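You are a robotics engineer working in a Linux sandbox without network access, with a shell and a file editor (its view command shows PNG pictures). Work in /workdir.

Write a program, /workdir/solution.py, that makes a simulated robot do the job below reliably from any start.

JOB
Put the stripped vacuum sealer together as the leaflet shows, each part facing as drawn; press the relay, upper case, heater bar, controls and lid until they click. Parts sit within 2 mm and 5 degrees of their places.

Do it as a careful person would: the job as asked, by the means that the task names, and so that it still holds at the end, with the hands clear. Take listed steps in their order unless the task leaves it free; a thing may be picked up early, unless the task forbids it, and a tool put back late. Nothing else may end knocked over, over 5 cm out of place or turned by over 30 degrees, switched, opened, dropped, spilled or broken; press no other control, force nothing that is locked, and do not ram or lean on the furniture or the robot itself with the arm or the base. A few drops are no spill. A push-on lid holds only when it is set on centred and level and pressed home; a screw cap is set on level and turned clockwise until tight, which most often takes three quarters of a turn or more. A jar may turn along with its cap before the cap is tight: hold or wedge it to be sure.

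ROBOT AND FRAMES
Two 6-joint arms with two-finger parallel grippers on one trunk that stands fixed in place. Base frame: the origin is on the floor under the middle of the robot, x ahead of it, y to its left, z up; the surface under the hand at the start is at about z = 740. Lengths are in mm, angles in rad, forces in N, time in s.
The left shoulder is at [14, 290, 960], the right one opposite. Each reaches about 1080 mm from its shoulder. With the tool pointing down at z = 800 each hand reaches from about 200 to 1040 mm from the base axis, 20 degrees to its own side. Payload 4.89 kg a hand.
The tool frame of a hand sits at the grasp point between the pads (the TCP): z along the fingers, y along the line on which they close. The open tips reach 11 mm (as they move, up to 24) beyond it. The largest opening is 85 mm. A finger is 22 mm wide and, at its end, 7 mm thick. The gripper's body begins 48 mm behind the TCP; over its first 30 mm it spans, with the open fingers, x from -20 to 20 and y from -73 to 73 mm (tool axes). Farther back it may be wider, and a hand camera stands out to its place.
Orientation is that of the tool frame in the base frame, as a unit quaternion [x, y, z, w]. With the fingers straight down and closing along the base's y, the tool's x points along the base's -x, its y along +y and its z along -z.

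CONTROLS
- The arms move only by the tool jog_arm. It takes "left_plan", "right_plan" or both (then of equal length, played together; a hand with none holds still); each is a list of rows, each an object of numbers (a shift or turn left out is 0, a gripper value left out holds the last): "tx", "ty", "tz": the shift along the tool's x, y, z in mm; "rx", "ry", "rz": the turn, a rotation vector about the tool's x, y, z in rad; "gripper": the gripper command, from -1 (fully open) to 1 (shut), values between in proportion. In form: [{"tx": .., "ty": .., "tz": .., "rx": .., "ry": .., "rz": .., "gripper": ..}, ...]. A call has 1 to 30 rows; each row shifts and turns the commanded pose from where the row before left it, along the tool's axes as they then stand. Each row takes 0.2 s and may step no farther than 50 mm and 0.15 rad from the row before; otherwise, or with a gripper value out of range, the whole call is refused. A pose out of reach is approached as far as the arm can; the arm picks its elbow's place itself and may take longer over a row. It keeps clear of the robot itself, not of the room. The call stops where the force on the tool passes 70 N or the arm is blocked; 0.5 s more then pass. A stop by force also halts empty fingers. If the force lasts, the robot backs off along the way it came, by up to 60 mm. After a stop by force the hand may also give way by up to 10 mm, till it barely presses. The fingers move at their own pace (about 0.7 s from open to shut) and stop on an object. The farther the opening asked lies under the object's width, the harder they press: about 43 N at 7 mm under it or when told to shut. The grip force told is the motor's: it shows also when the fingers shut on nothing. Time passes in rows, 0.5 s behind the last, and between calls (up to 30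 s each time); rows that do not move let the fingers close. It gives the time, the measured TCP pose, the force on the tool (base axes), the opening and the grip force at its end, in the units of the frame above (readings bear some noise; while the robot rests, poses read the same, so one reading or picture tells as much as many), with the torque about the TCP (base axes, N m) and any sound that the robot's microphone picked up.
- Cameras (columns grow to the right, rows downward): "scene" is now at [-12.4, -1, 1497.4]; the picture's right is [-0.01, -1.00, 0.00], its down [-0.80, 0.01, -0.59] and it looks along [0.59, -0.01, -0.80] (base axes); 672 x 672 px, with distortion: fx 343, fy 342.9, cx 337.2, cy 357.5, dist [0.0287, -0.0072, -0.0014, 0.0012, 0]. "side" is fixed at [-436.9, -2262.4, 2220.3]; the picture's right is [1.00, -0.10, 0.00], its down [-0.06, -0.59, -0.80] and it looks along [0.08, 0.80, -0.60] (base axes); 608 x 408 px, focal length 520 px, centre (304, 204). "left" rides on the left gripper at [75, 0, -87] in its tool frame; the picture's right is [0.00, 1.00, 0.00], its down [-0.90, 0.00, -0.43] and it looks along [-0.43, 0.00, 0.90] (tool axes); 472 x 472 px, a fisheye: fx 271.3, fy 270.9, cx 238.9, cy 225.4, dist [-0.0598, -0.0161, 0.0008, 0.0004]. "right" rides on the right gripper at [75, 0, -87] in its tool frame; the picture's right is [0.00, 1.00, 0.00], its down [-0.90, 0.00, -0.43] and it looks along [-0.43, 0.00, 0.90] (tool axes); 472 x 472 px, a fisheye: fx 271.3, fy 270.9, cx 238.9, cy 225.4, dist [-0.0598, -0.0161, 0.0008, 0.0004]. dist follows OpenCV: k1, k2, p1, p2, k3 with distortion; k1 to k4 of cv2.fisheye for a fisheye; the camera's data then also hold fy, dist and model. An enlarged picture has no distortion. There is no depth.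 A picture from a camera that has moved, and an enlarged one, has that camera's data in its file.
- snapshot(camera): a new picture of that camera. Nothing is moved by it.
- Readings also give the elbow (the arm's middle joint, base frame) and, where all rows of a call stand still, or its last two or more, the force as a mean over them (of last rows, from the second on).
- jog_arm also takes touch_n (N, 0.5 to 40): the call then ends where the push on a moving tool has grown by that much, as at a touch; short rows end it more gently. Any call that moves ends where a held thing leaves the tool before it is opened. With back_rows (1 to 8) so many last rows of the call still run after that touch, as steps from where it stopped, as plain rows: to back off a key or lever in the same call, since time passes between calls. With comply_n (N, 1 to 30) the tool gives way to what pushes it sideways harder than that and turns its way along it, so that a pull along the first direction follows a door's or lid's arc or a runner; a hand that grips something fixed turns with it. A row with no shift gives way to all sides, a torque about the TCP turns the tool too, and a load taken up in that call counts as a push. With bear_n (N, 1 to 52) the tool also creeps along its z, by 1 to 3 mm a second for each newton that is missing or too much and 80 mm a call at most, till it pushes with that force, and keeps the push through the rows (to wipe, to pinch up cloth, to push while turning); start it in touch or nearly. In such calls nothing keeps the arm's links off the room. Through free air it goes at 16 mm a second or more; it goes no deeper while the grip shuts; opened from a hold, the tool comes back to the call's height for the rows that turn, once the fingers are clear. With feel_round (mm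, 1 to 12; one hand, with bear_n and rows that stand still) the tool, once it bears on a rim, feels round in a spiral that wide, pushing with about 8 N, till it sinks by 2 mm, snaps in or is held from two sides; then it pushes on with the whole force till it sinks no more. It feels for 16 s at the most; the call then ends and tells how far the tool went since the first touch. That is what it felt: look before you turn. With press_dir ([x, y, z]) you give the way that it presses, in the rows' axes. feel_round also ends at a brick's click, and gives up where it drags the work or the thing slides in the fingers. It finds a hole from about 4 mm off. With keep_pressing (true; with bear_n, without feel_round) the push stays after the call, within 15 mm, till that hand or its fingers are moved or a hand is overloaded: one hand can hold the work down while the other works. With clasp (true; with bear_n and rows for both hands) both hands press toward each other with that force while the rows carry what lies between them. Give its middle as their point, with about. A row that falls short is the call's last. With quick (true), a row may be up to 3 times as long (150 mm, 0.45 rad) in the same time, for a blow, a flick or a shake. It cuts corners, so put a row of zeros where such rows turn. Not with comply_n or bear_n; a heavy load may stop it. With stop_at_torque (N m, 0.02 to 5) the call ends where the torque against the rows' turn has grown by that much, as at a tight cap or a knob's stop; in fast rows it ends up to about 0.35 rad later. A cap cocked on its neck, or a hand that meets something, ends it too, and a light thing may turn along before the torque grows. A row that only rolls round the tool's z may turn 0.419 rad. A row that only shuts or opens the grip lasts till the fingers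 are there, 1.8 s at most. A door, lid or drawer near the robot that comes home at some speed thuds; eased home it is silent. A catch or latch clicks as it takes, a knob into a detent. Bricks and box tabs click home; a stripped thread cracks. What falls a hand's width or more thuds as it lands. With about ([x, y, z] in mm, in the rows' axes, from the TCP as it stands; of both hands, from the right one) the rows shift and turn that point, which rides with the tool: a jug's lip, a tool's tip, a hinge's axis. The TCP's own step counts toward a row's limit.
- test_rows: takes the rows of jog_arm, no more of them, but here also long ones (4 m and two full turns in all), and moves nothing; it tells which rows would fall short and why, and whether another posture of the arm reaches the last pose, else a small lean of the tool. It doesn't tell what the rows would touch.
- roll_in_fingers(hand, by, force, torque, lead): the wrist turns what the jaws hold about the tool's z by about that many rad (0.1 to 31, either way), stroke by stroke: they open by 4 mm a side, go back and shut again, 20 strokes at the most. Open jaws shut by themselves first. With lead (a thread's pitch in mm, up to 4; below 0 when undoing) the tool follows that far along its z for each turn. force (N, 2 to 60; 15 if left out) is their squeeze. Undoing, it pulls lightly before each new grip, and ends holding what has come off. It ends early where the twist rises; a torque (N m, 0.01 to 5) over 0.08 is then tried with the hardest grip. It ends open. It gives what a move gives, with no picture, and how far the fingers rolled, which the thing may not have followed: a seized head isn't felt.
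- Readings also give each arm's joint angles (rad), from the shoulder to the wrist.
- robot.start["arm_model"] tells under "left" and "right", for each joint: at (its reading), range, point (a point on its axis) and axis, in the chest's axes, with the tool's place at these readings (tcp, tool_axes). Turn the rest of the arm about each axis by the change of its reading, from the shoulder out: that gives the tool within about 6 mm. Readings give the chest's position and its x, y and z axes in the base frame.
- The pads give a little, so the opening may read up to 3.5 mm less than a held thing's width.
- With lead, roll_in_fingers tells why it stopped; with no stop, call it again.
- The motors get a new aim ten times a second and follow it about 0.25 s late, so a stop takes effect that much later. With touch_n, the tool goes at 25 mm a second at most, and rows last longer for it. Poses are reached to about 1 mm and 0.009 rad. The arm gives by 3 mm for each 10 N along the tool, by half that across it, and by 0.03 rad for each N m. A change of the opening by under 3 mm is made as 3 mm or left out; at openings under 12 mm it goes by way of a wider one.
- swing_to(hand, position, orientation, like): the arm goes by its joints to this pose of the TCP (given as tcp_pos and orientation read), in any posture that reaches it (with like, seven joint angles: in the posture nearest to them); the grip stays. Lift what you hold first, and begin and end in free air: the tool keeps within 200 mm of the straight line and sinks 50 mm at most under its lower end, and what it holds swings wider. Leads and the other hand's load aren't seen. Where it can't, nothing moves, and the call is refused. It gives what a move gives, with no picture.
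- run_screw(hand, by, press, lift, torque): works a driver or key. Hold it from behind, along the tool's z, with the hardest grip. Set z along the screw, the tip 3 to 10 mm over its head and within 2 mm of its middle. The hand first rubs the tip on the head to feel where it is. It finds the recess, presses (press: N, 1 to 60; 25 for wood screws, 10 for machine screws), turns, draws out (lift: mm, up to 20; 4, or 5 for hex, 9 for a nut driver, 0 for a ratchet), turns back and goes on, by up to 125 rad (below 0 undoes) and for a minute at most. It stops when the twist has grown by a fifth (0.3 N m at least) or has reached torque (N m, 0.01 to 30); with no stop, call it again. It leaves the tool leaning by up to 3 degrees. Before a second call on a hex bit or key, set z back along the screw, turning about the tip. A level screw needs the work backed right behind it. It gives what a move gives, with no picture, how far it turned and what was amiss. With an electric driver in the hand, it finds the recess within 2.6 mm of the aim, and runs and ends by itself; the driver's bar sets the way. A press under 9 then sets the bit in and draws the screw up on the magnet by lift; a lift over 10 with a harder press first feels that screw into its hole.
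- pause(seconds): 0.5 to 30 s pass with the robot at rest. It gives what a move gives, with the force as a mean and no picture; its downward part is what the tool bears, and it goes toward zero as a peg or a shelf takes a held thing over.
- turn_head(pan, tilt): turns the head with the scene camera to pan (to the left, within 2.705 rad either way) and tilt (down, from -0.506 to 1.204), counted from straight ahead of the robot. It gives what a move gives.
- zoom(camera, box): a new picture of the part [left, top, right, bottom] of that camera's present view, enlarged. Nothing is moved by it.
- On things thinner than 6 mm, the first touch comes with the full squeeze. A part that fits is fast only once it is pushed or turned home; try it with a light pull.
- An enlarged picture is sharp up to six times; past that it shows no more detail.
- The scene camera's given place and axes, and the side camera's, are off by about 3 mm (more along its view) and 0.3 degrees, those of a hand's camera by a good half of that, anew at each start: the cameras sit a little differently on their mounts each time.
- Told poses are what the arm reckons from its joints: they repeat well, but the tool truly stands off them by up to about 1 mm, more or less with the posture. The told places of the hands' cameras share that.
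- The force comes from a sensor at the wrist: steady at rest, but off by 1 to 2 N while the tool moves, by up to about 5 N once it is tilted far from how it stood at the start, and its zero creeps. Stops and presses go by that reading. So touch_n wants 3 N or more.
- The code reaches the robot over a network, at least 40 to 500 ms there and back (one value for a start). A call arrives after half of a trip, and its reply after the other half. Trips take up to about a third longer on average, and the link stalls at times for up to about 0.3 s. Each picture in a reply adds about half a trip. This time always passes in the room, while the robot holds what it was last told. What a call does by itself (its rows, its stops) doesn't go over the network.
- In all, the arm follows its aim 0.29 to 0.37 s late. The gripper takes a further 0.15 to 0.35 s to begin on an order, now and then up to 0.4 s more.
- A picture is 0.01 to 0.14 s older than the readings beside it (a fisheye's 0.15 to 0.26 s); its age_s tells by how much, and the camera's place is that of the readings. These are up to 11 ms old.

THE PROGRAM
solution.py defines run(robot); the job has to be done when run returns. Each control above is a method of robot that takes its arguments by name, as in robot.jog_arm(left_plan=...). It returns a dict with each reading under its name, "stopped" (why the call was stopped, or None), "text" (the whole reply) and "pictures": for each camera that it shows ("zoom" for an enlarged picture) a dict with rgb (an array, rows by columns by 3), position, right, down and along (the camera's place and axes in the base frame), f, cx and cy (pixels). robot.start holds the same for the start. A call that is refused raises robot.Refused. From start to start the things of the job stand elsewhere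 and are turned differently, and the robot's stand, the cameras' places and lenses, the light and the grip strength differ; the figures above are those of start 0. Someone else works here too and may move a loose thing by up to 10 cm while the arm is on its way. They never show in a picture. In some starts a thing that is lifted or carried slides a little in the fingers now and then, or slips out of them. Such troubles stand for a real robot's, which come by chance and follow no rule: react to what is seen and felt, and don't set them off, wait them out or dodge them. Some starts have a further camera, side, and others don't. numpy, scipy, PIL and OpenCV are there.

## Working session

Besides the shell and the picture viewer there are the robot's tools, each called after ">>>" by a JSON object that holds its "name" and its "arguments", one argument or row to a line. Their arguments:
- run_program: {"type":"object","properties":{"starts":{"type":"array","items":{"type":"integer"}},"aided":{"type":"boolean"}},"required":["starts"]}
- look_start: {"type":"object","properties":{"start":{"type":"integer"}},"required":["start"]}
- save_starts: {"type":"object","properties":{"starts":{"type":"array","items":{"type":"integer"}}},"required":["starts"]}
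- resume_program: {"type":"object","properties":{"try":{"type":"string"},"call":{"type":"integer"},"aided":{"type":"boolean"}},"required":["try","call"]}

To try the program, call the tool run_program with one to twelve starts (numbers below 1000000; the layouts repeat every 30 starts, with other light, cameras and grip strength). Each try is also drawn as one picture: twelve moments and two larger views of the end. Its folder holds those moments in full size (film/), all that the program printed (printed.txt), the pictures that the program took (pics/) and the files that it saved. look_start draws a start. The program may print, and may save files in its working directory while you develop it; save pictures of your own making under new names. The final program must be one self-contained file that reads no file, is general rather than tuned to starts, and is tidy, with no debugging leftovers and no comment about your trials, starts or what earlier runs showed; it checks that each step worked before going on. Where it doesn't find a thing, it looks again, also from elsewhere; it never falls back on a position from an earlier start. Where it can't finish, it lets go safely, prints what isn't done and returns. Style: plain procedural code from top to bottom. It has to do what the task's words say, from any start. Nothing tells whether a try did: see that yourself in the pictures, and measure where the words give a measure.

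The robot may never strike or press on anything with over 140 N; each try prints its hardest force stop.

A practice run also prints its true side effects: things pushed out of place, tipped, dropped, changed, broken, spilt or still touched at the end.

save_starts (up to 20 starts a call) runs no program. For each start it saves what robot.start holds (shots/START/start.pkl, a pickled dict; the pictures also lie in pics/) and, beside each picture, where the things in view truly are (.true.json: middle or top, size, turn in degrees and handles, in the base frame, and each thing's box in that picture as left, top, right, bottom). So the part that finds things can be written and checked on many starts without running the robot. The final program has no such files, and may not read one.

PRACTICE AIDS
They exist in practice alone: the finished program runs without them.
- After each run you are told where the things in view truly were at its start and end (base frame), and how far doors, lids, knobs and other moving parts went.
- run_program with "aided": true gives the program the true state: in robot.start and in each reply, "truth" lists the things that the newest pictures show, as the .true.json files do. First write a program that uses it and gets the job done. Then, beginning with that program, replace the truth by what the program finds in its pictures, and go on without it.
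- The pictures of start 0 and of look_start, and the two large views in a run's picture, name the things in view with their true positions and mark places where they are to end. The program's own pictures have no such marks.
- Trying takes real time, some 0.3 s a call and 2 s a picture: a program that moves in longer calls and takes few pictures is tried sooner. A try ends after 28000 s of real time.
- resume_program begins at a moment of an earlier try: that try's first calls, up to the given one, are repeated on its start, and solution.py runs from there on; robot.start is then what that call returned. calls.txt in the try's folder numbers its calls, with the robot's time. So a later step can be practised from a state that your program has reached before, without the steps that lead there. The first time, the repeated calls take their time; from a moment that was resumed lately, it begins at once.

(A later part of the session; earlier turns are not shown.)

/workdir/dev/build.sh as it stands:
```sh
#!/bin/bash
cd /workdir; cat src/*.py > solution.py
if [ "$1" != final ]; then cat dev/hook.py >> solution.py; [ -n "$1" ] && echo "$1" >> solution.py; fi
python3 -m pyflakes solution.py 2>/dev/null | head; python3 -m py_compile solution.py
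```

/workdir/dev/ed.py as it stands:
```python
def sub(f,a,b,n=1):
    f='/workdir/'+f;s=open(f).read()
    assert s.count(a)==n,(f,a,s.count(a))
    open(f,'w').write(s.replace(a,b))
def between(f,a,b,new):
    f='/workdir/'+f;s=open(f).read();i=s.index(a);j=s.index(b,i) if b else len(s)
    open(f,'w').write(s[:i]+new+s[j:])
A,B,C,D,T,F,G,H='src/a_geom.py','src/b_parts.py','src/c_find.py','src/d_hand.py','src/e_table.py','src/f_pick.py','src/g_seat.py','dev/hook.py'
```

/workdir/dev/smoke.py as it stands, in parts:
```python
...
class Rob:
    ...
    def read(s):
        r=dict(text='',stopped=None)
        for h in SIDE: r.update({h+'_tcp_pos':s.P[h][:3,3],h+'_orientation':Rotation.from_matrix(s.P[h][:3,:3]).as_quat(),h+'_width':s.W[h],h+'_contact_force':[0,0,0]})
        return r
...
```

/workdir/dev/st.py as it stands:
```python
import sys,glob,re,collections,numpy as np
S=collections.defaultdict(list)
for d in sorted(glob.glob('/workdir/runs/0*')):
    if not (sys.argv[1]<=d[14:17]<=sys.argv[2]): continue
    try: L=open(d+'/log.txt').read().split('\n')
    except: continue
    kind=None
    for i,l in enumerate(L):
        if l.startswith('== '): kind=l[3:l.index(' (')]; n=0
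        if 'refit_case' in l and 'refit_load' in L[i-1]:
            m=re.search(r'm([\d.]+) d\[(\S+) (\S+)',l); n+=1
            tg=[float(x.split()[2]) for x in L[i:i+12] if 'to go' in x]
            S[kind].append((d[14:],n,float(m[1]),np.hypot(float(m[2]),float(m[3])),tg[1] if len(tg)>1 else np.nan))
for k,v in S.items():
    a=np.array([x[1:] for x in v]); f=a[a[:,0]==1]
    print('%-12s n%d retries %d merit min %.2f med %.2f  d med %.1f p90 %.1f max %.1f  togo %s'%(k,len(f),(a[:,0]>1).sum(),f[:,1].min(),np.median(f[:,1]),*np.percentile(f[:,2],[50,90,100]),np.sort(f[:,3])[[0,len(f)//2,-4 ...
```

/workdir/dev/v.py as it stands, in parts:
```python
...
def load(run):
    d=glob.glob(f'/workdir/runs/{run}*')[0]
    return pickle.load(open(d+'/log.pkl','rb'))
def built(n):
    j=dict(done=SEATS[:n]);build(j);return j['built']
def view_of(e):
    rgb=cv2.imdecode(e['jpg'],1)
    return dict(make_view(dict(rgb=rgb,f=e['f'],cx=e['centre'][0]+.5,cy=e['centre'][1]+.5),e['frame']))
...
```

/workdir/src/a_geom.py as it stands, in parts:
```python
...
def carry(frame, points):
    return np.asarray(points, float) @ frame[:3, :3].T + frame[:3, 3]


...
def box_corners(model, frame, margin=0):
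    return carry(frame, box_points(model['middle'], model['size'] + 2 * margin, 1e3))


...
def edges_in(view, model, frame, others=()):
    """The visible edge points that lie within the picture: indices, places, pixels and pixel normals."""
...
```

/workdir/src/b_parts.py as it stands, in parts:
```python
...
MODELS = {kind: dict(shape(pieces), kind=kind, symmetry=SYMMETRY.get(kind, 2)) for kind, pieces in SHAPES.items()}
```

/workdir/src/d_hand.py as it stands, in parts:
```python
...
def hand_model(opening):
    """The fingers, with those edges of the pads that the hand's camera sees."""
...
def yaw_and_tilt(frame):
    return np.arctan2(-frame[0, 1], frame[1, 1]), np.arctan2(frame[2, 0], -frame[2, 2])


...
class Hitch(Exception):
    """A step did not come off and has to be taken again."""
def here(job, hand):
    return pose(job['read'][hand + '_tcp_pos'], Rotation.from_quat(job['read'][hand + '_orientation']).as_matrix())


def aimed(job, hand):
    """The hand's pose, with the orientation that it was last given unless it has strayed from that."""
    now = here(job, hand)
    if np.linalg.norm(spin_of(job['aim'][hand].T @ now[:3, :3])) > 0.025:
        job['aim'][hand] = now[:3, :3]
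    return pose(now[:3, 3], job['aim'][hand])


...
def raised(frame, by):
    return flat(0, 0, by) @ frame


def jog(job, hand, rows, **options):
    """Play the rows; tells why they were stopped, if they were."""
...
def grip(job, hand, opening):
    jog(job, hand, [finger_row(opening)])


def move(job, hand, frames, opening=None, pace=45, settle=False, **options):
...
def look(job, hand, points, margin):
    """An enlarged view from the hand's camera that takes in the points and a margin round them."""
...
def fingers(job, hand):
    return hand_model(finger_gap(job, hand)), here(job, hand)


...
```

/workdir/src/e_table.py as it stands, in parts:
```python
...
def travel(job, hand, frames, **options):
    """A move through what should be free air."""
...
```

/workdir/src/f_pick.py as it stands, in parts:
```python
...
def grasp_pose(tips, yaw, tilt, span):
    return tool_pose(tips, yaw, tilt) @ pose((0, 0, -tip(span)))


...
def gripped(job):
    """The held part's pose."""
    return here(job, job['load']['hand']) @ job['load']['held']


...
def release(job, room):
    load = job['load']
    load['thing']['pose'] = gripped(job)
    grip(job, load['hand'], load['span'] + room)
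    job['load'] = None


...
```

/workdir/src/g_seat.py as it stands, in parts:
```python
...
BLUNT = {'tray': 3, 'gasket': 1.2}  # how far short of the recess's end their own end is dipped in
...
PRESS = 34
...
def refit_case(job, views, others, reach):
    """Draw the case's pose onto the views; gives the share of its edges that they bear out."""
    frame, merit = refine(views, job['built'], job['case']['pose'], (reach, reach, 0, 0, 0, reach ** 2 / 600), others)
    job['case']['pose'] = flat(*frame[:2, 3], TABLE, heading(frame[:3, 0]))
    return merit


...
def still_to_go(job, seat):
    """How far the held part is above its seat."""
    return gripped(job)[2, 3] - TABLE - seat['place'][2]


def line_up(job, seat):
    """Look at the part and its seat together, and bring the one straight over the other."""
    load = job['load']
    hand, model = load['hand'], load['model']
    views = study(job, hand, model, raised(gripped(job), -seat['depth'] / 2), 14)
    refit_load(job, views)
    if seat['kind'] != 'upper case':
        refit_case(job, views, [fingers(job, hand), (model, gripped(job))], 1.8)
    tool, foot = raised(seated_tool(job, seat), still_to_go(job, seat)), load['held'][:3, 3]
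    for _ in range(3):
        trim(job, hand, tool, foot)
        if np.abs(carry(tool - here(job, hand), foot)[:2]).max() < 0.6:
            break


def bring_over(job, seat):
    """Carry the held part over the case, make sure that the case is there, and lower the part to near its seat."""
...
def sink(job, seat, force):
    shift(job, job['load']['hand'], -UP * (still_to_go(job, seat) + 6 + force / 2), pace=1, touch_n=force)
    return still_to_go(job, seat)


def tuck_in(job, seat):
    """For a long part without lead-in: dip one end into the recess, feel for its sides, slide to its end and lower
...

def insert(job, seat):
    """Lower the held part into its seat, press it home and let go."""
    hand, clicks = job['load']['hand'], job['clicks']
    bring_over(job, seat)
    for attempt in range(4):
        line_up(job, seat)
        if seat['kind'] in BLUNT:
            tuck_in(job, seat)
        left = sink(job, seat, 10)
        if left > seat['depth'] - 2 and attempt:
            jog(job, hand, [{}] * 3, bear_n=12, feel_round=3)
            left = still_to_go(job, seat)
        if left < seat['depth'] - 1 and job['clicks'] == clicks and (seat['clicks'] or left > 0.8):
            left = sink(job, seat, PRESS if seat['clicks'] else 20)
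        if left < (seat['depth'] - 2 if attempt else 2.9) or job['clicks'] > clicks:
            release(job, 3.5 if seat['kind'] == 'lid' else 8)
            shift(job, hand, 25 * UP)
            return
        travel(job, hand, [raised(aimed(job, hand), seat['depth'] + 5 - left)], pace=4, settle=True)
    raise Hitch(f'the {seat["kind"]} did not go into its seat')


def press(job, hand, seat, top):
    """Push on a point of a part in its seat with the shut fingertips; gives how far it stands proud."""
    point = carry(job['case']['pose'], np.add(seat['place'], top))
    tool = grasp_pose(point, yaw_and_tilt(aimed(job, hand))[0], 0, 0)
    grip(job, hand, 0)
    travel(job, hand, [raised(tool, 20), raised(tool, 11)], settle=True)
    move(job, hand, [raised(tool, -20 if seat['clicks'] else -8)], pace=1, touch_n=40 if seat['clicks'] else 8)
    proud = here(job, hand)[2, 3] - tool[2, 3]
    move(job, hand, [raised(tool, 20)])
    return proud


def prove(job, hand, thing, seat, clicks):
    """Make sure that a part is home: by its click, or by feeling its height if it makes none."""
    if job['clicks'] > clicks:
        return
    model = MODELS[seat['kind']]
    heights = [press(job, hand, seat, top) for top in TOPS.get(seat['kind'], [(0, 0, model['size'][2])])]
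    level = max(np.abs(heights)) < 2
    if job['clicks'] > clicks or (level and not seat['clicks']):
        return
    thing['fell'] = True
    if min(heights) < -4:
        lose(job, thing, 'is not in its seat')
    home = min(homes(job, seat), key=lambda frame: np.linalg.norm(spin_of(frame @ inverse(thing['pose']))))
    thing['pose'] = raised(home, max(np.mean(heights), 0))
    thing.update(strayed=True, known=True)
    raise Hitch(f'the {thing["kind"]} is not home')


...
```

View /workdir/pics/m.png

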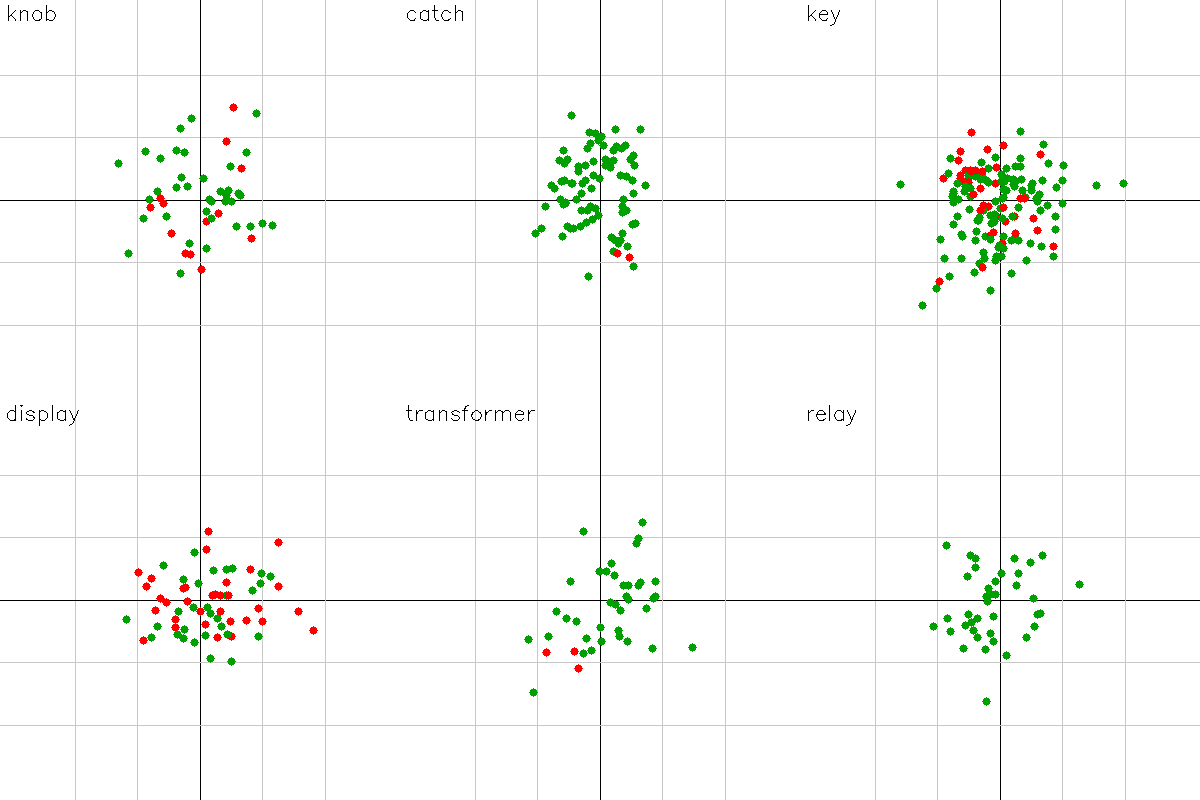

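```bash
cd /workdir/dev; cat > st3.py <<'E'
from v import *
import collections
S=collections.defaultdict(list)
B={}
for d in sorted(glob.glob('/workdir/runs/04[46]*')):
    V=pickle.load(open(d+'/log.pkl','rb'))['views']
    for e in V:
        if not e['tag'].startswith('line_up'): continue
        c=[f for f in e['fits'] if f[0]=='built']; l=[f for f in e['fits'] if f[0]!='built']
        if not c: continue
        kind=e['tag'].split(':')[1]
        v=view_of(e); b=B.setdefault(e['done'],None) or built(e['done']); B[e['done']]=b
        oth=[(hand_model(e['width']),e['tool']),(MODELS[kind],l[0][1])]
        seen,points,pixels,normals=edges_in(v,b,c[0][1],oth)
        S[kind].append((len(seen),b['weight'][seen].sum()))
for k,v in S.items():
    v=np.array(v); print(k,len(v),np.percentile(v[:,0],[0,20,50,100]).round(),np.percentile(v[:,1],[0,20,50,100]).round())
E
python3 st3.py
```

```text
valve 14 [ 67.  68. 101. 119.] [50. 51. 59. 73.]
pump 14 [277. 294. 352. 541.] [158. 168. 182. 325.]
transformer 14 [119. 124. 166. 263.] [ 71.  77.  94. 162.]
pipe 14 [259. 285. 306. 343.] [164. 190. 206. 236.]
filter 14 [ 60.  72.  86. 116.] [46. 56. 65. 91.]
relay 14 [ 62.  73.  78. 103.] [50. 54. 61. 81.]
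board 14 [257. 266. 320. 415.] [122. 128. 182. 265.]
tray 30 [159. 210. 384. 642.] [109. 136. 195. 338.]
heater 30 [ 99. 128. 316. 610.] [ 71.  90. 174. 310.]
gasket 28 [311. 348. 615. 924.] [181. 196. 290. 464.]
knob 17 [ 2. 11. 30. 73.] [ 1.  2. 10. 45.]
catch 27 [ 48.  54.  59. 109.] [41. 46. 51. 64.]
blue key 13 [17. 27. 32. 63.] [14. 20. 25. 39.]
orange key 15 [40. 45. 53. 63.] [24. 37. 42. 52.]
green key 18 [29. 33. 36. 55.] [19. 24. 27. 48.]
display 20 [ 28.  35.  48. 211.] [11. 13. 18. 57.]
lid 26 [263. 306. 382. 461.] [181. 207. 257. 315.]
```

```bash
cd /workdir/dev; cat > /tmp/e1.py <<'E'
from ed import *
sub(G,"""    if seat['kind'] != 'upper case':
        refit_case(job, views, [fingers(job, hand), (model, gripped(job))], 1.8)
""","""    if seat['kind'] != 'upper case':
        others = [fingers(job, hand), (model, gripped(job))]
        if len(edges_in(views[0], job['built'], job['case']['pose'], others)[0]) < 80:
            views.append(look(job, hand, box_corners(model, gripped(job)), 60))
        refit_case(job, views, others, 1.8)
""")
sub(G,'''"""Look at the part and its seat together, and bring the one straight over the other."""''','''"""Look at the part and its seat together, more widely too if little of the case shows, and bring the one
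    straight over the other."""''')
between(G,"def insert(job, seat):","def prove(",'''def insert(job, seat):
    """Lower the held part into its seat, press it home once it has entered, and let go."""
    hand, clicks, entered = job['load']['hand'], job['clicks'], seat['depth'] - 2
    bring_over(job, seat)
    for attempt in range(4):
        line_up(job, seat)
        if seat['kind'] in BLUNT:
            tuck_in(job, seat)
        left = sink(job, seat, 10)
        if left > entered and attempt:
            jog(job, hand, [{}] * 3, bear_n=12, feel_round=3)
            left = still_to_go(job, seat)
        elif entered < left < entered + 1:
            left = sink(job, seat, 16)
        if left < entered and job['clicks'] == clicks and (seat['clicks'] or left > 0.8):
            left = sink(job, seat, PRESS if seat['clicks'] else 20)
        if left < (entered if attempt else 2.9) or job['clicks'] > clicks:
            release(job, 3.5 if seat['kind'] == 'lid' else 8)
            travel(job, hand, [raised(aimed(job, hand), 25)])
            return
        travel(job, hand, [raised(aimed(job, hand), seat['depth'] + 5 - left)], pace=4, settle=True)
    raise Hitch(f'the {seat["kind"]} did not go into its seat')


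def press(job, hand, seat, top):
    """Push on a point of a part in its seat with the shut fingertips; gives how far it stands proud."""
    point = carry(job['case']['pose'], np.add(seat['place'], top))
    tool = grasp_pose(point, yaw_and_tilt(aimed(job, hand))[0], 0, 0)
    travel(job, hand, [raised(tool, 20)])
    grip(job, hand, 0)
    travel(job, hand, [raised(tool, 11)], settle=True)
    move(job, hand, [raised(tool, -20 if seat['clicks'] else -8)], pace=1, touch_n=40 if seat['clicks'] else 8)
    proud = here(job, hand)[2, 3] - tool[2, 3]
    travel(job, hand, [raised(tool, 20)])
    return proud


''')
E
python3 -c "import sys;sys.path.insert(0,'.');exec(open('/tmp/e1.py').read())"; cd ..; sed -n '/^def line_up/,/^def prove/p' src/g_seat.py | grep -n "def " ; cat dev/res.py; grep -h "^== knob" runs/046_start4[2347]/log.txt runs/046_start68/log.txt
```

```text
1:def line_up(job, seat):
20:def bring_over(job, seat):
36:def sink(job, seat, force):
41:def tuck_in(job, seat):
55:def insert(job, seat):
79:def press(job, hand, seat, top):
92:def prove(job, hand, thing, seat, clicks):
# usage: res.py RUN:CALL ...  -> appends to solution.py a begin() that resumes from the saved job state (chosen by the robot's time)
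import sys,glob,pickle,base64,zlib,re
out={}
for a in sys.argv[1:]:
    run,call=a.split(':');call=int(call);d=glob.glob(f'/workdir/runs/{run}*')[0]
    st=pickle.loads(pickle.load(open(d+'/log.pkl','rb'))['states'][call])
    for k,l in st['lens'].items(): st['lens'][k]=dict(l,rgb=l['rgb'].shape)
    if 'foreign' not in st: st['foreign']=st.pop('backdrop')
    t=[float(m[2]) for m in re.finditer(r'#(\d+) t(\d+) ',open(d+'/log.txt').read()) if int(m[1])<=call][-1]
    out[t]=(call,base64.b64encode(zlib.compress(pickle.dumps(st))).decode())
open('/workdir/solution.py','a').write(f'''
import base64 as _b64, zlib as _zl
_STATES = {out!r}
def begin(job):
    _N[0], b = _STATES[min(_STATES, key=lambda t: abs(t - job['read']['t']))]
    job.update(_pk.loads(_zl.decompress(_b64.b64decode(b))))
    for l in job['lens'].values(): l['rgb'] = np.zeros(l['rgb'], np.uint8)
    build(job)
''')
print(list(out))
== knob (call 427, 1129 s real)
== knob (call 346, 745 s real)
== knob (call 415, 1015 s real)
== knob (call 379, 740 s real)
== knob (call 334, 713 s real)
```

```bash
cd /workdir; for d in runs/04[3-6]*; do awk '/^== upper/{f=1} /^== tray/{f=0} f' $d/log.txt | grep -A1 "touch_n': 10" | grep "to go" | awk '{printf "%s ", $3}'; echo -n "; "; done; echo; for d in runs/046*; do echo $d $(grep "^== knob" $d/log.txt); done; bash dev/build.sh; python3 dev/res.py 046_start42:427 046_start43:346 046_start44:415 046_start47:379 046_start68:334
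```

```text
1.5 ; 1.6 ; 1.2 ; 1.4 ; 1.3 ; 0.9 ; 1.4 ; 1.3 ; 1.5 ; 1.3 ; 1.4 ; 1.9 ; 1.5 ; 1.4 ; 1.4 ; 1.1 ; 1.3 ; 1.3 ; -0.7 ; 1.6 ; 7.5 6.8 ; 1.0 ; 
runs/046_start41 == knob (call 372, 803 s real)
runs/046_start42 == knob (call 427, 1129 s real)
runs/046_start43 == knob (call 346, 745 s real)
runs/046_start44 == knob (call 415, 1015 s real)
runs/046_start47 == knob (call 379, 740 s real)
runs/046_start68 == knob (call 334, 713 s real)
[969.0, 747.0, 837.0, 754.0, 644.0]
```

>>> {"name": "resume_program", "arguments": {
  "try": "046_start42",
  "call": 427
}}

```text
start 42: the program ran to its end; ended at 1423 s after 256 calls; force stops 0; side effects: none; picture: runs/047_start42/film.png
truly, at the start (base frame, mm): lower case middle [626.0, 131.0, 754.0], turned -90.0 degrees; transformer middle [679.0, -227.0, 759.0], turned 156.0 degrees; small pump middle [679.0, -295.0, 757.0], turned 172.0 degrees; air valve middle [552.0, -78.0, 757.0], turned -175.0 degrees; air filter middle [840.0, -74.0, 750.0], turned 73.0 degrees; air pipe middle [776.0, -87.0, 748.0], turned -119.0 degrees; control board middle [805.0, -171.0, 748.0], turned -174.0 degrees; drip tray middle [577.0, 484.0, 747.0], turned 19.0 degrees; oblong gasket middle [796.0, 547.0, 746.0], turned 1.0 degrees; relay middle [522.0, -170.0, 747.0], turned -107.0 degrees; upper case middle [786.0, 150.0, 766.0], turned -86.0 degrees; heater bar middle [822.0, 409.0, 746.0], turned 5.0 degrees; lid catch middle [843.0, -245.0, 746.0], turned 136.0 degrees; lid catch middle [707.0, -171.0, 746.0], turned 124.0 degrees; green key top middle [667.0, -32.0, 747.0], turned -3.0 degrees; orange key top middle [532.0, -228.0, 747.0], turned 45.0 degrees
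truly, at the end (base frame, mm): lower case middle [626.0, 132.0, 754.0], turned -90.0 degrees; transformer middle [666.0, 225.0, 765.0], turned -90.0 degrees; small pump middle [666.0, 132.0, 763.0], turned -90.0 degrees; air valve middle [666.0, 42.0, 763.0], turned -90.0 degrees; air filter middle [600.0, 32.0, 756.0], turned 79.0 degrees; air pipe middle [665.0, 72.0, 781.0], turned -90.0 degrees; control board middle [601.0, 184.0, 759.0], turned -90.0 degrees; drip tray middle [605.0, 132.0, 781.0], turned -90.0 degrees; oblong gasket middle [604.0, 132.0, 784.0], turned -90.0 degrees; relay middle [601.0, 84.0, 756.0], turned -91.0 degrees; upper case middle [626.0, 132.0, 786.0], turned -90.0 degrees; heater bar middle [571.0, 132.0, 780.0], turned -90.0 degrees; lid catch middle [595.0, 3.0, 783.0], turned -90.0 degrees; lid catch middle [596.0, 261.0, 783.0], turned 90.0 degrees; green key top middle [668.0, 100.0, 804.0], turned 90.0 degrees; orange key top middle [668.0, 65.0, 804.0], turned 90.0 degrees
the right hand cannot get there; trying again
The sealer is put together.
```

>>> {"name": "resume_program", "arguments": {
  "try": "046_start43",
  "call": 346
}}

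```text
start 43: the program ran to its end; ended at 1308 s after 267 calls; force stops 0; side effects: none; picture: runs/048_start43/film.png
truly, at the start (base frame, mm): lower case middle [612.0, 37.0, 754.0], turned -171.0 degrees; transformer middle [612.0, -337.0, 759.0], turned 0.0 degrees; small pump middle [544.0, -156.0, 757.0], turned 120.0 degrees; air valve middle [709.0, -160.0, 757.0], turned -98.0 degrees; air filter middle [731.0, -307.0, 750.0], turned -123.0 degrees; air pipe middle [649.0, -178.0, 748.0], turned 94.0 degrees; control board middle [798.0, -240.0, 748.0], turned 9.0 degrees; drip tray middle [617.0, 439.0, 747.0], turned 9.0 degrees; oblong gasket middle [698.0, 316.0, 746.0], turned 1.0 degrees; relay middle [869.0, -372.0, 747.0], turned 120.0 degrees; upper case middle [843.0, -15.0, 766.0], turned -90.0 degrees; heater bar middle [706.0, 386.0, 746.0], turned 6.0 degrees; lid catch middle [585.0, -265.0, 746.0], turned 140.0 degrees; lid catch middle [762.0, -413.0, 746.0], turned -168.0 degrees; green key top middle [630.0, -251.0, 747.0], turned 24.0 degrees; orange key top middle [613.0, -190.0, 747.0], turned -31.0 degrees
truly, at the end (base frame, mm): lower case middle [607.0, 39.0, 754.0], turned -170.0 degrees; transformer middle [706.0, 15.0, 765.0], turned 10.0 degrees; small pump middle [615.0, -1.0, 763.0], turned -170.0 degrees; air valve middle [526.0, -17.0, 763.0], turned -170.0 degrees; air filter middle [504.0, 46.0, 756.0], turned -118.0 degrees; air pipe middle [556.0, -11.0, 781.0], turned 10.0 degrees; control board middle [655.0, 72.0, 759.0], turned 10.0 degrees; drip tray middle [604.0, 59.0, 781.0], turned 10.0 degrees; oblong gasket middle [603.0, 60.0, 784.0], turned 10.0 degrees; relay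 middle [556.0, 55.0, 756.0], turned 11.0 degrees; upper case middle [607.0, 39.0, 786.0], turned -170.0 degrees; heater bar middle [598.0, 93.0, 780.0], turned 10.0 degrees; lid catch middle [475.0, 46.0, 783.0], turned 10.0 degrees; lid catch middle [729.0, 91.0, 783.0], turned -170.0 degrees; green key top middle [583.0, -8.0, 804.0], turned 11.0 degrees; orange key top middle [549.0, -14.0, 804.0], turned 9.0 degrees
The sealer is put together.
```

>>> {"name": "resume_program", "arguments": {
  "try": "046_start47",
  "call": 379
}}

```text
start 47: the program ran to its end; ended at 1230 s after 260 calls; force stops 0; side effects: none; picture: runs/049_start47/film.png
truly, at the start (base frame, mm): lower case middle [684.0, 60.0, 754.0], turned 26.0 degrees; transformer middle [745.0, -253.0, 759.0], turned -137.0 degrees; small pump middle [767.0, -134.0, 757.0], turned -62.0 degrees; air valve middle [1075.0, -205.0, 757.0], turned 80.0 degrees; air filter middle [617.0, -351.0, 750.0], turned -165.0 degrees; air pipe middle [612.0, -263.0, 748.0], turned -152.0 degrees; control board middle [978.0, -159.0, 748.0], turned -91.0 degrees; drip tray middle [862.0, 531.0, 747.0], turned -2.0 degrees; oblong gasket middle [791.0, 478.0, 746.0], turned 179.0 degrees; relay middle [656.0, -89.0, 747.0], turned -16.0 degrees; upper case middle [951.0, 103.0, 766.0], turned -92.0 degrees; heater bar middle [843.0, 414.0, 746.0], turned -170.0 degrees; lid catch middle [941.0, -67.0, 746.0], turned -179.0 degrees; lid catch middle [869.0, -333.0, 746.0], turned -80.0 degrees; green key top middle [859.0, -169.0, 747.0], turned 122.0 degrees; orange key top middle [694.0, -319.0, 747.0], turned -76.0 degrees
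truly, at the end (base frame, mm): lower case middle [684.0, 58.0, 754.0], turned 26.0 degrees; transformer middle [584.0, 54.0, 765.0], turned -155.0 degrees; small pump middle [668.0, 95.0, 763.0], turned 26.0 degrees; air valve middle [749.0, 133.0, 763.0], turned 26.0 degrees; air filter middle [786.0, 79.0, 756.0], turned -161.0 degrees; air pipe middle [722.0, 121.0, 781.0], turned -155.0 degrees; control board middle [649.0, 13.0, 759.0], turned -154.0 degrees; drip tray middle [693.0, 39.0, 781.0], turned 25.0 degrees; oblong gasket middle [693.0, 39.0, 784.0], turned -155.0 degrees; relay middle [739.0, 56.0, 756.0], turned -154.0 degrees; upper case middle [684.0, 58.0, 786.0], turned 25.0 degrees; heater bar middle [708.0, 8.0, 780.0], turned -155.0 degrees; lid catch middle [581.0, -24.0, 783.0], turned -155.0 degrees; lid catch middle [814.0, 86.0, 783.0], turned -155.0 degrees; green key top middle [695.0, 110.0, 804.0], turned -155.0 degrees; orange key top middle [727.0, 125.0, 804.0], turned 25.0 degrees
The sealer is put together.
```

>>> {"name": "resume_program", "arguments": {
  "try": "046_start68",
  "call": 334
}}

```text
start 68: the program ran to its end; ended at 1113 s after 243 calls; force stops 0; side effects: none; picture: runs/050_start68/film.png
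truly, at the start (base frame, mm): lower case middle [512.0, 51.0, 754.0], turned 31.0 degrees; transformer middle [630.0, -194.0, 759.0], turned 19.0 degrees; small pump middle [741.0, -320.0, 757.0], turned 16.0 degrees; air valve middle [736.0, -152.0, 757.0], turned -128.0 degrees; air filter middle [540.0, -113.0, 750.0], turned -178.0 degrees; air pipe middle [730.0, -221.0, 748.0], turned 95.0 degrees; control board middle [609.0, -300.0, 748.0], turned 180.0 degrees; drip tray middle [717.0, 391.0, 747.0], turned -3.0 degrees; oblong gasket middle [720.0, 504.0, 746.0], turned -177.0 degrees; relay middle [817.0, -351.0, 747.0], turned -28.0 degrees; upper case middle [793.0, 35.0, 766.0], turned -90.0 degrees; heater bar middle [759.0, 436.0, 746.0], turned -4.0 degrees; lid catch middle [905.0, -216.0, 746.0], turned 18.0 degrees; lid catch middle [966.0, -227.0, 746.0], turned -177.0 degrees; green key top middle [775.0, -166.0, 747.0], turned 113.0 degrees; orange key top middle [923.0, -289.0, 747.0], turned -6.0 degrees
truly, at the end (base frame, mm): lower case middle [510.0, 50.0, 754.0], turned 31.0 degrees; transformer middle [409.0, 36.0, 765.0], turned 31.0 degrees; small pump middle [490.0, 84.0, 763.0], turned 31.0 degrees; air valve middle [567.0, 131.0, 763.0], turned -149.0 degrees; air filter middle [609.0, 80.0, 756.0], turned -174.0 degrees; air pipe middle [542.0, 115.0, 781.0], turned 32.0 degrees; control board middle [478.0, 1.0, 759.0], turned -149.0 degrees; drip tray middle [520.0, 32.0, 781.0], turned 31.0 degrees; oblong gasket middle [520.0, 32.0, 784.0], turned -149.0 degrees; relay middle [564.0, 53.0, 756.0], turned 31.0 degrees; upper case middle [510.0, 50.0, 786.0], turned 31.0 degrees; heater bar middle [538.0, 3.0, 780.0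], turned 31.0 degrees; lid catch middle [415.0, -42.0, 783.0], turned -149.0 degrees; lid catch middle [636.0, 91.0, 783.0], turned -149.0 degrees; green key top middle [515.0, 103.0, 804.0], turned -150.0 degrees; orange key top middle [545.0, 121.0, 804.0], turned 30.0 degrees
The sealer is put together.
```

```bash
cd /workdir; python3 dev/st.py 047 050; for d in runs/04[7-9]* runs/050*; do grep -c snap $d/log.txt; done; grep -n -B8 -A12 "cannot get" runs/047*/log.txt | cut -c1-200; awk '/^== knob/{f=1} f' runs/048*/log.txt | grep -E "^==|refit_case|to go|went since" | cut -c1-170 | sed 's/  */ /g'
```

```text
knob         n4 retries 0 merit min 0.65 med 0.70  d med 0.3 p90 0.5 max 0.6  togo [1.9 2.5 1.9 2.3 2.5 2.6] []
catch        n8 retries 1 merit min 0.58 med 0.65  d med 0.4 p90 0.5 max 0.5  togo [1.1 1.2 1.2 1.3 1.4 7.1] ['048_start43']
blue key     n4 retries 1 merit min 0.50 med 0.72  d med 0.3 p90 0.5 max 0.6  togo [0.  0.2 0.  0.2 0.2 4.3] ['048_start43']
orange key   n4 retries 0 merit min 0.56 med 0.70  d med 0.3 p90 0.4 max 0.4  togo [-0.   0.1 -0.   0.   0.1  0.3] []
green key    n4 retries 1 merit min 0.64 med 0.69  d med 0.4 p90 0.4 max 0.4  togo [-0.2  0.3 -0.2  0.3  0.3  4.2] ['048_start43']
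display      n4 retries 3 merit min 0.63 med 0.67  d med 0.2 p90 0.6 max 0.7  togo [1.7 5.2 1.7 5.1 5.2 5.4] ['048_start43', '049_start47', '050_start68']
lid          n4 retries 1 merit min 0.52 med 0.63  d med 0.3 p90 0.5 max 0.6  togo [1.8 1.9 1.8 1.8 1.9 5.6] ['048_start43']
8
8
8
8
89-   #500 t1106 l n25 {'touch_n': 34} -> [597.1 261.4 807.7] y0.5 t-0.5 F[0.2, 0.6, 2.7] w11.9/36 heard: snap | TOUCH 18 
90-      to go -0.9 off [0.19 0.74]
91-   #501 t1108 l n1  -> [597.1 261.4 807.7] y1.0 t-0.5 F[0.8, 0.4, 0.6] w20.0/0 
92-   #502 t1109 l n1  -> [597.  261.8 832.8] y1.0 t-0.6 F[0.2, 0.7, 0.4] w20.0/0 
93-== catch (call 502, 389 s real)
94-  plan 40.7 right 18.0 32.0 fetch
95-   #504 t1114 l n17  -> [ 425.   661.3 1029.9] y-0.8 t-0.3 F[0.8, 0.1, 0.3] w69.9/0 
96-   #505 t1116 l n3  -> [ 421.1  660.3 1030.3] y-0.8 t-0.3 F[1.1, -0.2, 1.1] w69.9/0 
97: HITCH the right hand cannot get there
98-   #508 t1117 r n1  -> [ 420.1 -660.  1030.2] y0.7 t-0.5 F[-0.3, -1.5, 0.3] w69.9/0 
99-  plan 52.8 right 24.0 38.0 fetch
100-   #510 t1123 r n22  -> [ 864.1 -309.2  813.6] y-74.2 t-0.1 F[-0.4, -1.3, 0.4] w69.9/0 
101-   #511 t1125 r n3  -> [ 868.3 -314.2  812.6] y-74.2 t-0.1 F[0.1, -0.5, 0.1] w69.9/0 
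102-     sightings v19 ['0.58', '0.45', '0.33', '0.23', '0.22', '0.20']
103-     best v20 locate catch m0.56 d[-0.0 0.0 0.0 | -0.0 0.0 0.2]
104-     best v20 locate catch m0.42 d[-0.4 0.5 0.0 | 0.0 0.0 1.2]
105-     best v20 locate catch m0.55 d[0.2 -0.3 -0.0 | -0.0 -0.0 3.5]
106-  located catch [837.6 -238.7 746.0 | 44.6 90.0 0.0] [ 844.03 -245.05  746.  ]
107-   #514 t1128 r n3  -> [ 865.  -317.2  812.7] y-74.2 t-0.1 F[-0.3, -0.6, 0.2] w69.9/0 
108-     sightings v21 ['0.50', '0.39', '0.21', '0.20', '0.16', '0.16']
109-     best v22 locate catch m0.56 d[0.1 0.1 -0.0 | -0.0 -0.0 -0.4]
== knob (call 346, 306 s real)
 best v8 refit_case built m0.76 d[-0.1 0.4 -0.0 | -0.0 0.0 -0.1]
 best v9 refit_case built m0.70 d[0.0 0.0 0.0 | -0.0 -0.0 -0.0]
 to go 15.4 off [-0.29 0.19]
 to go 2.3 off [-0.16 -0.24]
 to go -3.6 off [-1.29 -0.28]
== catch (call 388, 376 s real)
 best v22 refit_case built m0.67 d[0.3 0.3 0.0 | 0.0 -0.0 -0.0]
 best v23 refit_case built m0.64 d[0.2 -0.5 0.0 | -0.0 -0.0 0.3]
 to go 13.3 off [-0.58 -0.19]
 to go 7.1 off [-0.19 -0.25]
 best v25 refit_case built m0.63 d[-0.4 -0.1 0.0 | -0.0 0.0 0.1]
 to go 12.5 off [ 0.5 -0.37]
 to go 1.3 off [0.02 0.05]
 to go -1.8 off [-0.65 0.25]
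== catch (call 448, 452 s real)
 best v33 refit_case built m0.77 d[0.6 0.5 0.0 | -0.0 0.0 -0.3]
 best v34 refit_case built m0.58 d[-0.1 -0.4 -0.0 | -0.0 -0.0 -0.2]
 to go 12.1 off [-0.34 0.27]
 to go 1.2 off [-0.16 -0.07]
 to go -2.0 off [-0.56 -0.21]
== blue key (call 482, 496 s real)
 best v38 refit_case built m0.79 d[0.2 1.2 0.0 | -0.0 0.0 0.3]
 best v39 refit_case built m0.70 d[-0.2 -0.3 0.0 | -0.0 0.0 0.1]
 to go 9.5 off [-0.21 -0. ]
 to go 4.3 off [0.12 0.15]
 best v41 refit_case built m0.70 d[-0.1 0.2 0.0 | 0.0 0.0 0.1]
 to go 10.6 off [0. 0.09]
 to go -0.2 off [0.17 0.4 ]
== orange key (call 506, 524 s real)
 best v46 refit_case built m0.77 d[-0.3 -0.3 0.0 | -0.0 -0.0 -0.1]
 best v47 refit_case built m0.66 d[0.2 -0.3 0.0 | 0.0 -0.0 -0.1]
 to go 10.7 off [-0.6 -0.14]
 to go -0.0 off [ 0.12 -0.12]
== green key (call 525, 543 s real)
 best v52 refit_case built m0.75 d[-0.5 0.5 0.0 | 0.0 -0.0 0.1]
 best v53 refit_case built m0.64 d[0.2 -0.4 0.0 | 0.0 -0.0 -0.0]
 to go 9.3 off [-0.49 0.01]
 to go 4.2 off [-0.4 0.17]
 best v55 refit_case built m0.61 d[-0.1 0.4 0.0 | 0.0 -0.0 0.2]
 to go 10.4 off [-0.4 0.35]
 to go -0.3 off [-0.37 0.76]
== display (call 549, 567 s real)
 best v60 refit_case built m0.69 d[0.2 -0.3 0.0 | 0.0 -0.0 -0.1]
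 best v61 refit_case built m0.63 d[0.7 -0.0 0.0 | 0.0 -0.0 -0.1]
 to go 10.5 off [ 1.1 -1.1]
 to go 5.2 off [1.11 0.18]
 best v63 refit_case built m0.60 d[0.1 0.3 0.0 | 0.0 -0.0 0.0]
 to go 10.5 off [ 0.17 -0.22]
 to go 6.3 off [-0.3 -0.12]
 #574 t1213 r n3 {'bear_n': 12, 'feel_round': 3} -> [645.4 0.9 830.3] y9.2 t0.7 F[0.2, 2.5, 1.5] w20.0/34 the right tool went since the first touch: [-2.7, -0.8, -4.5
 to go 2.2 off [2.98 0.47]
 to go 0.7 off [2.63 0.38]
== lid (call 577, 609 s real)
 best v70 refit_case built m0.69 d[-1.9 -1.3 0.0 | -0.0 0.0 -0.2]
 best v71 refit_case built m0.58 d[-0.2 -0.2 0.0 | 0.0 -0.0 0.2]
 to go 11.7 off [0.27 0.53]
 to go 5.6 off [-0.25 0.02]
 best v73 refit_case built m0.59 d[-0.1 -0.1 0.0 | -0.0 -0.0 0.1]
 to go 11.1 off [-0.14 0.55]
 to go 6.3 off [-0.4 0.51]
 #607 t1290 l n3 {'bear_n': 12, 'feel_round': 3} -> [600.9 67.6 815. ] y-169.8 t1.8 F[1.7, -0.3, 0.3] w57.2/35 the left tool went since the first touch: [-2.3, 1.8, -3
 to go 2.1 off [ 0.23 -2.45]
 to go 0.8 off [-0.4 -2.39]
```

```bash
cd /workdir; bash dev/build.sh; cp -r src src_051
```

```text
(no output)
```

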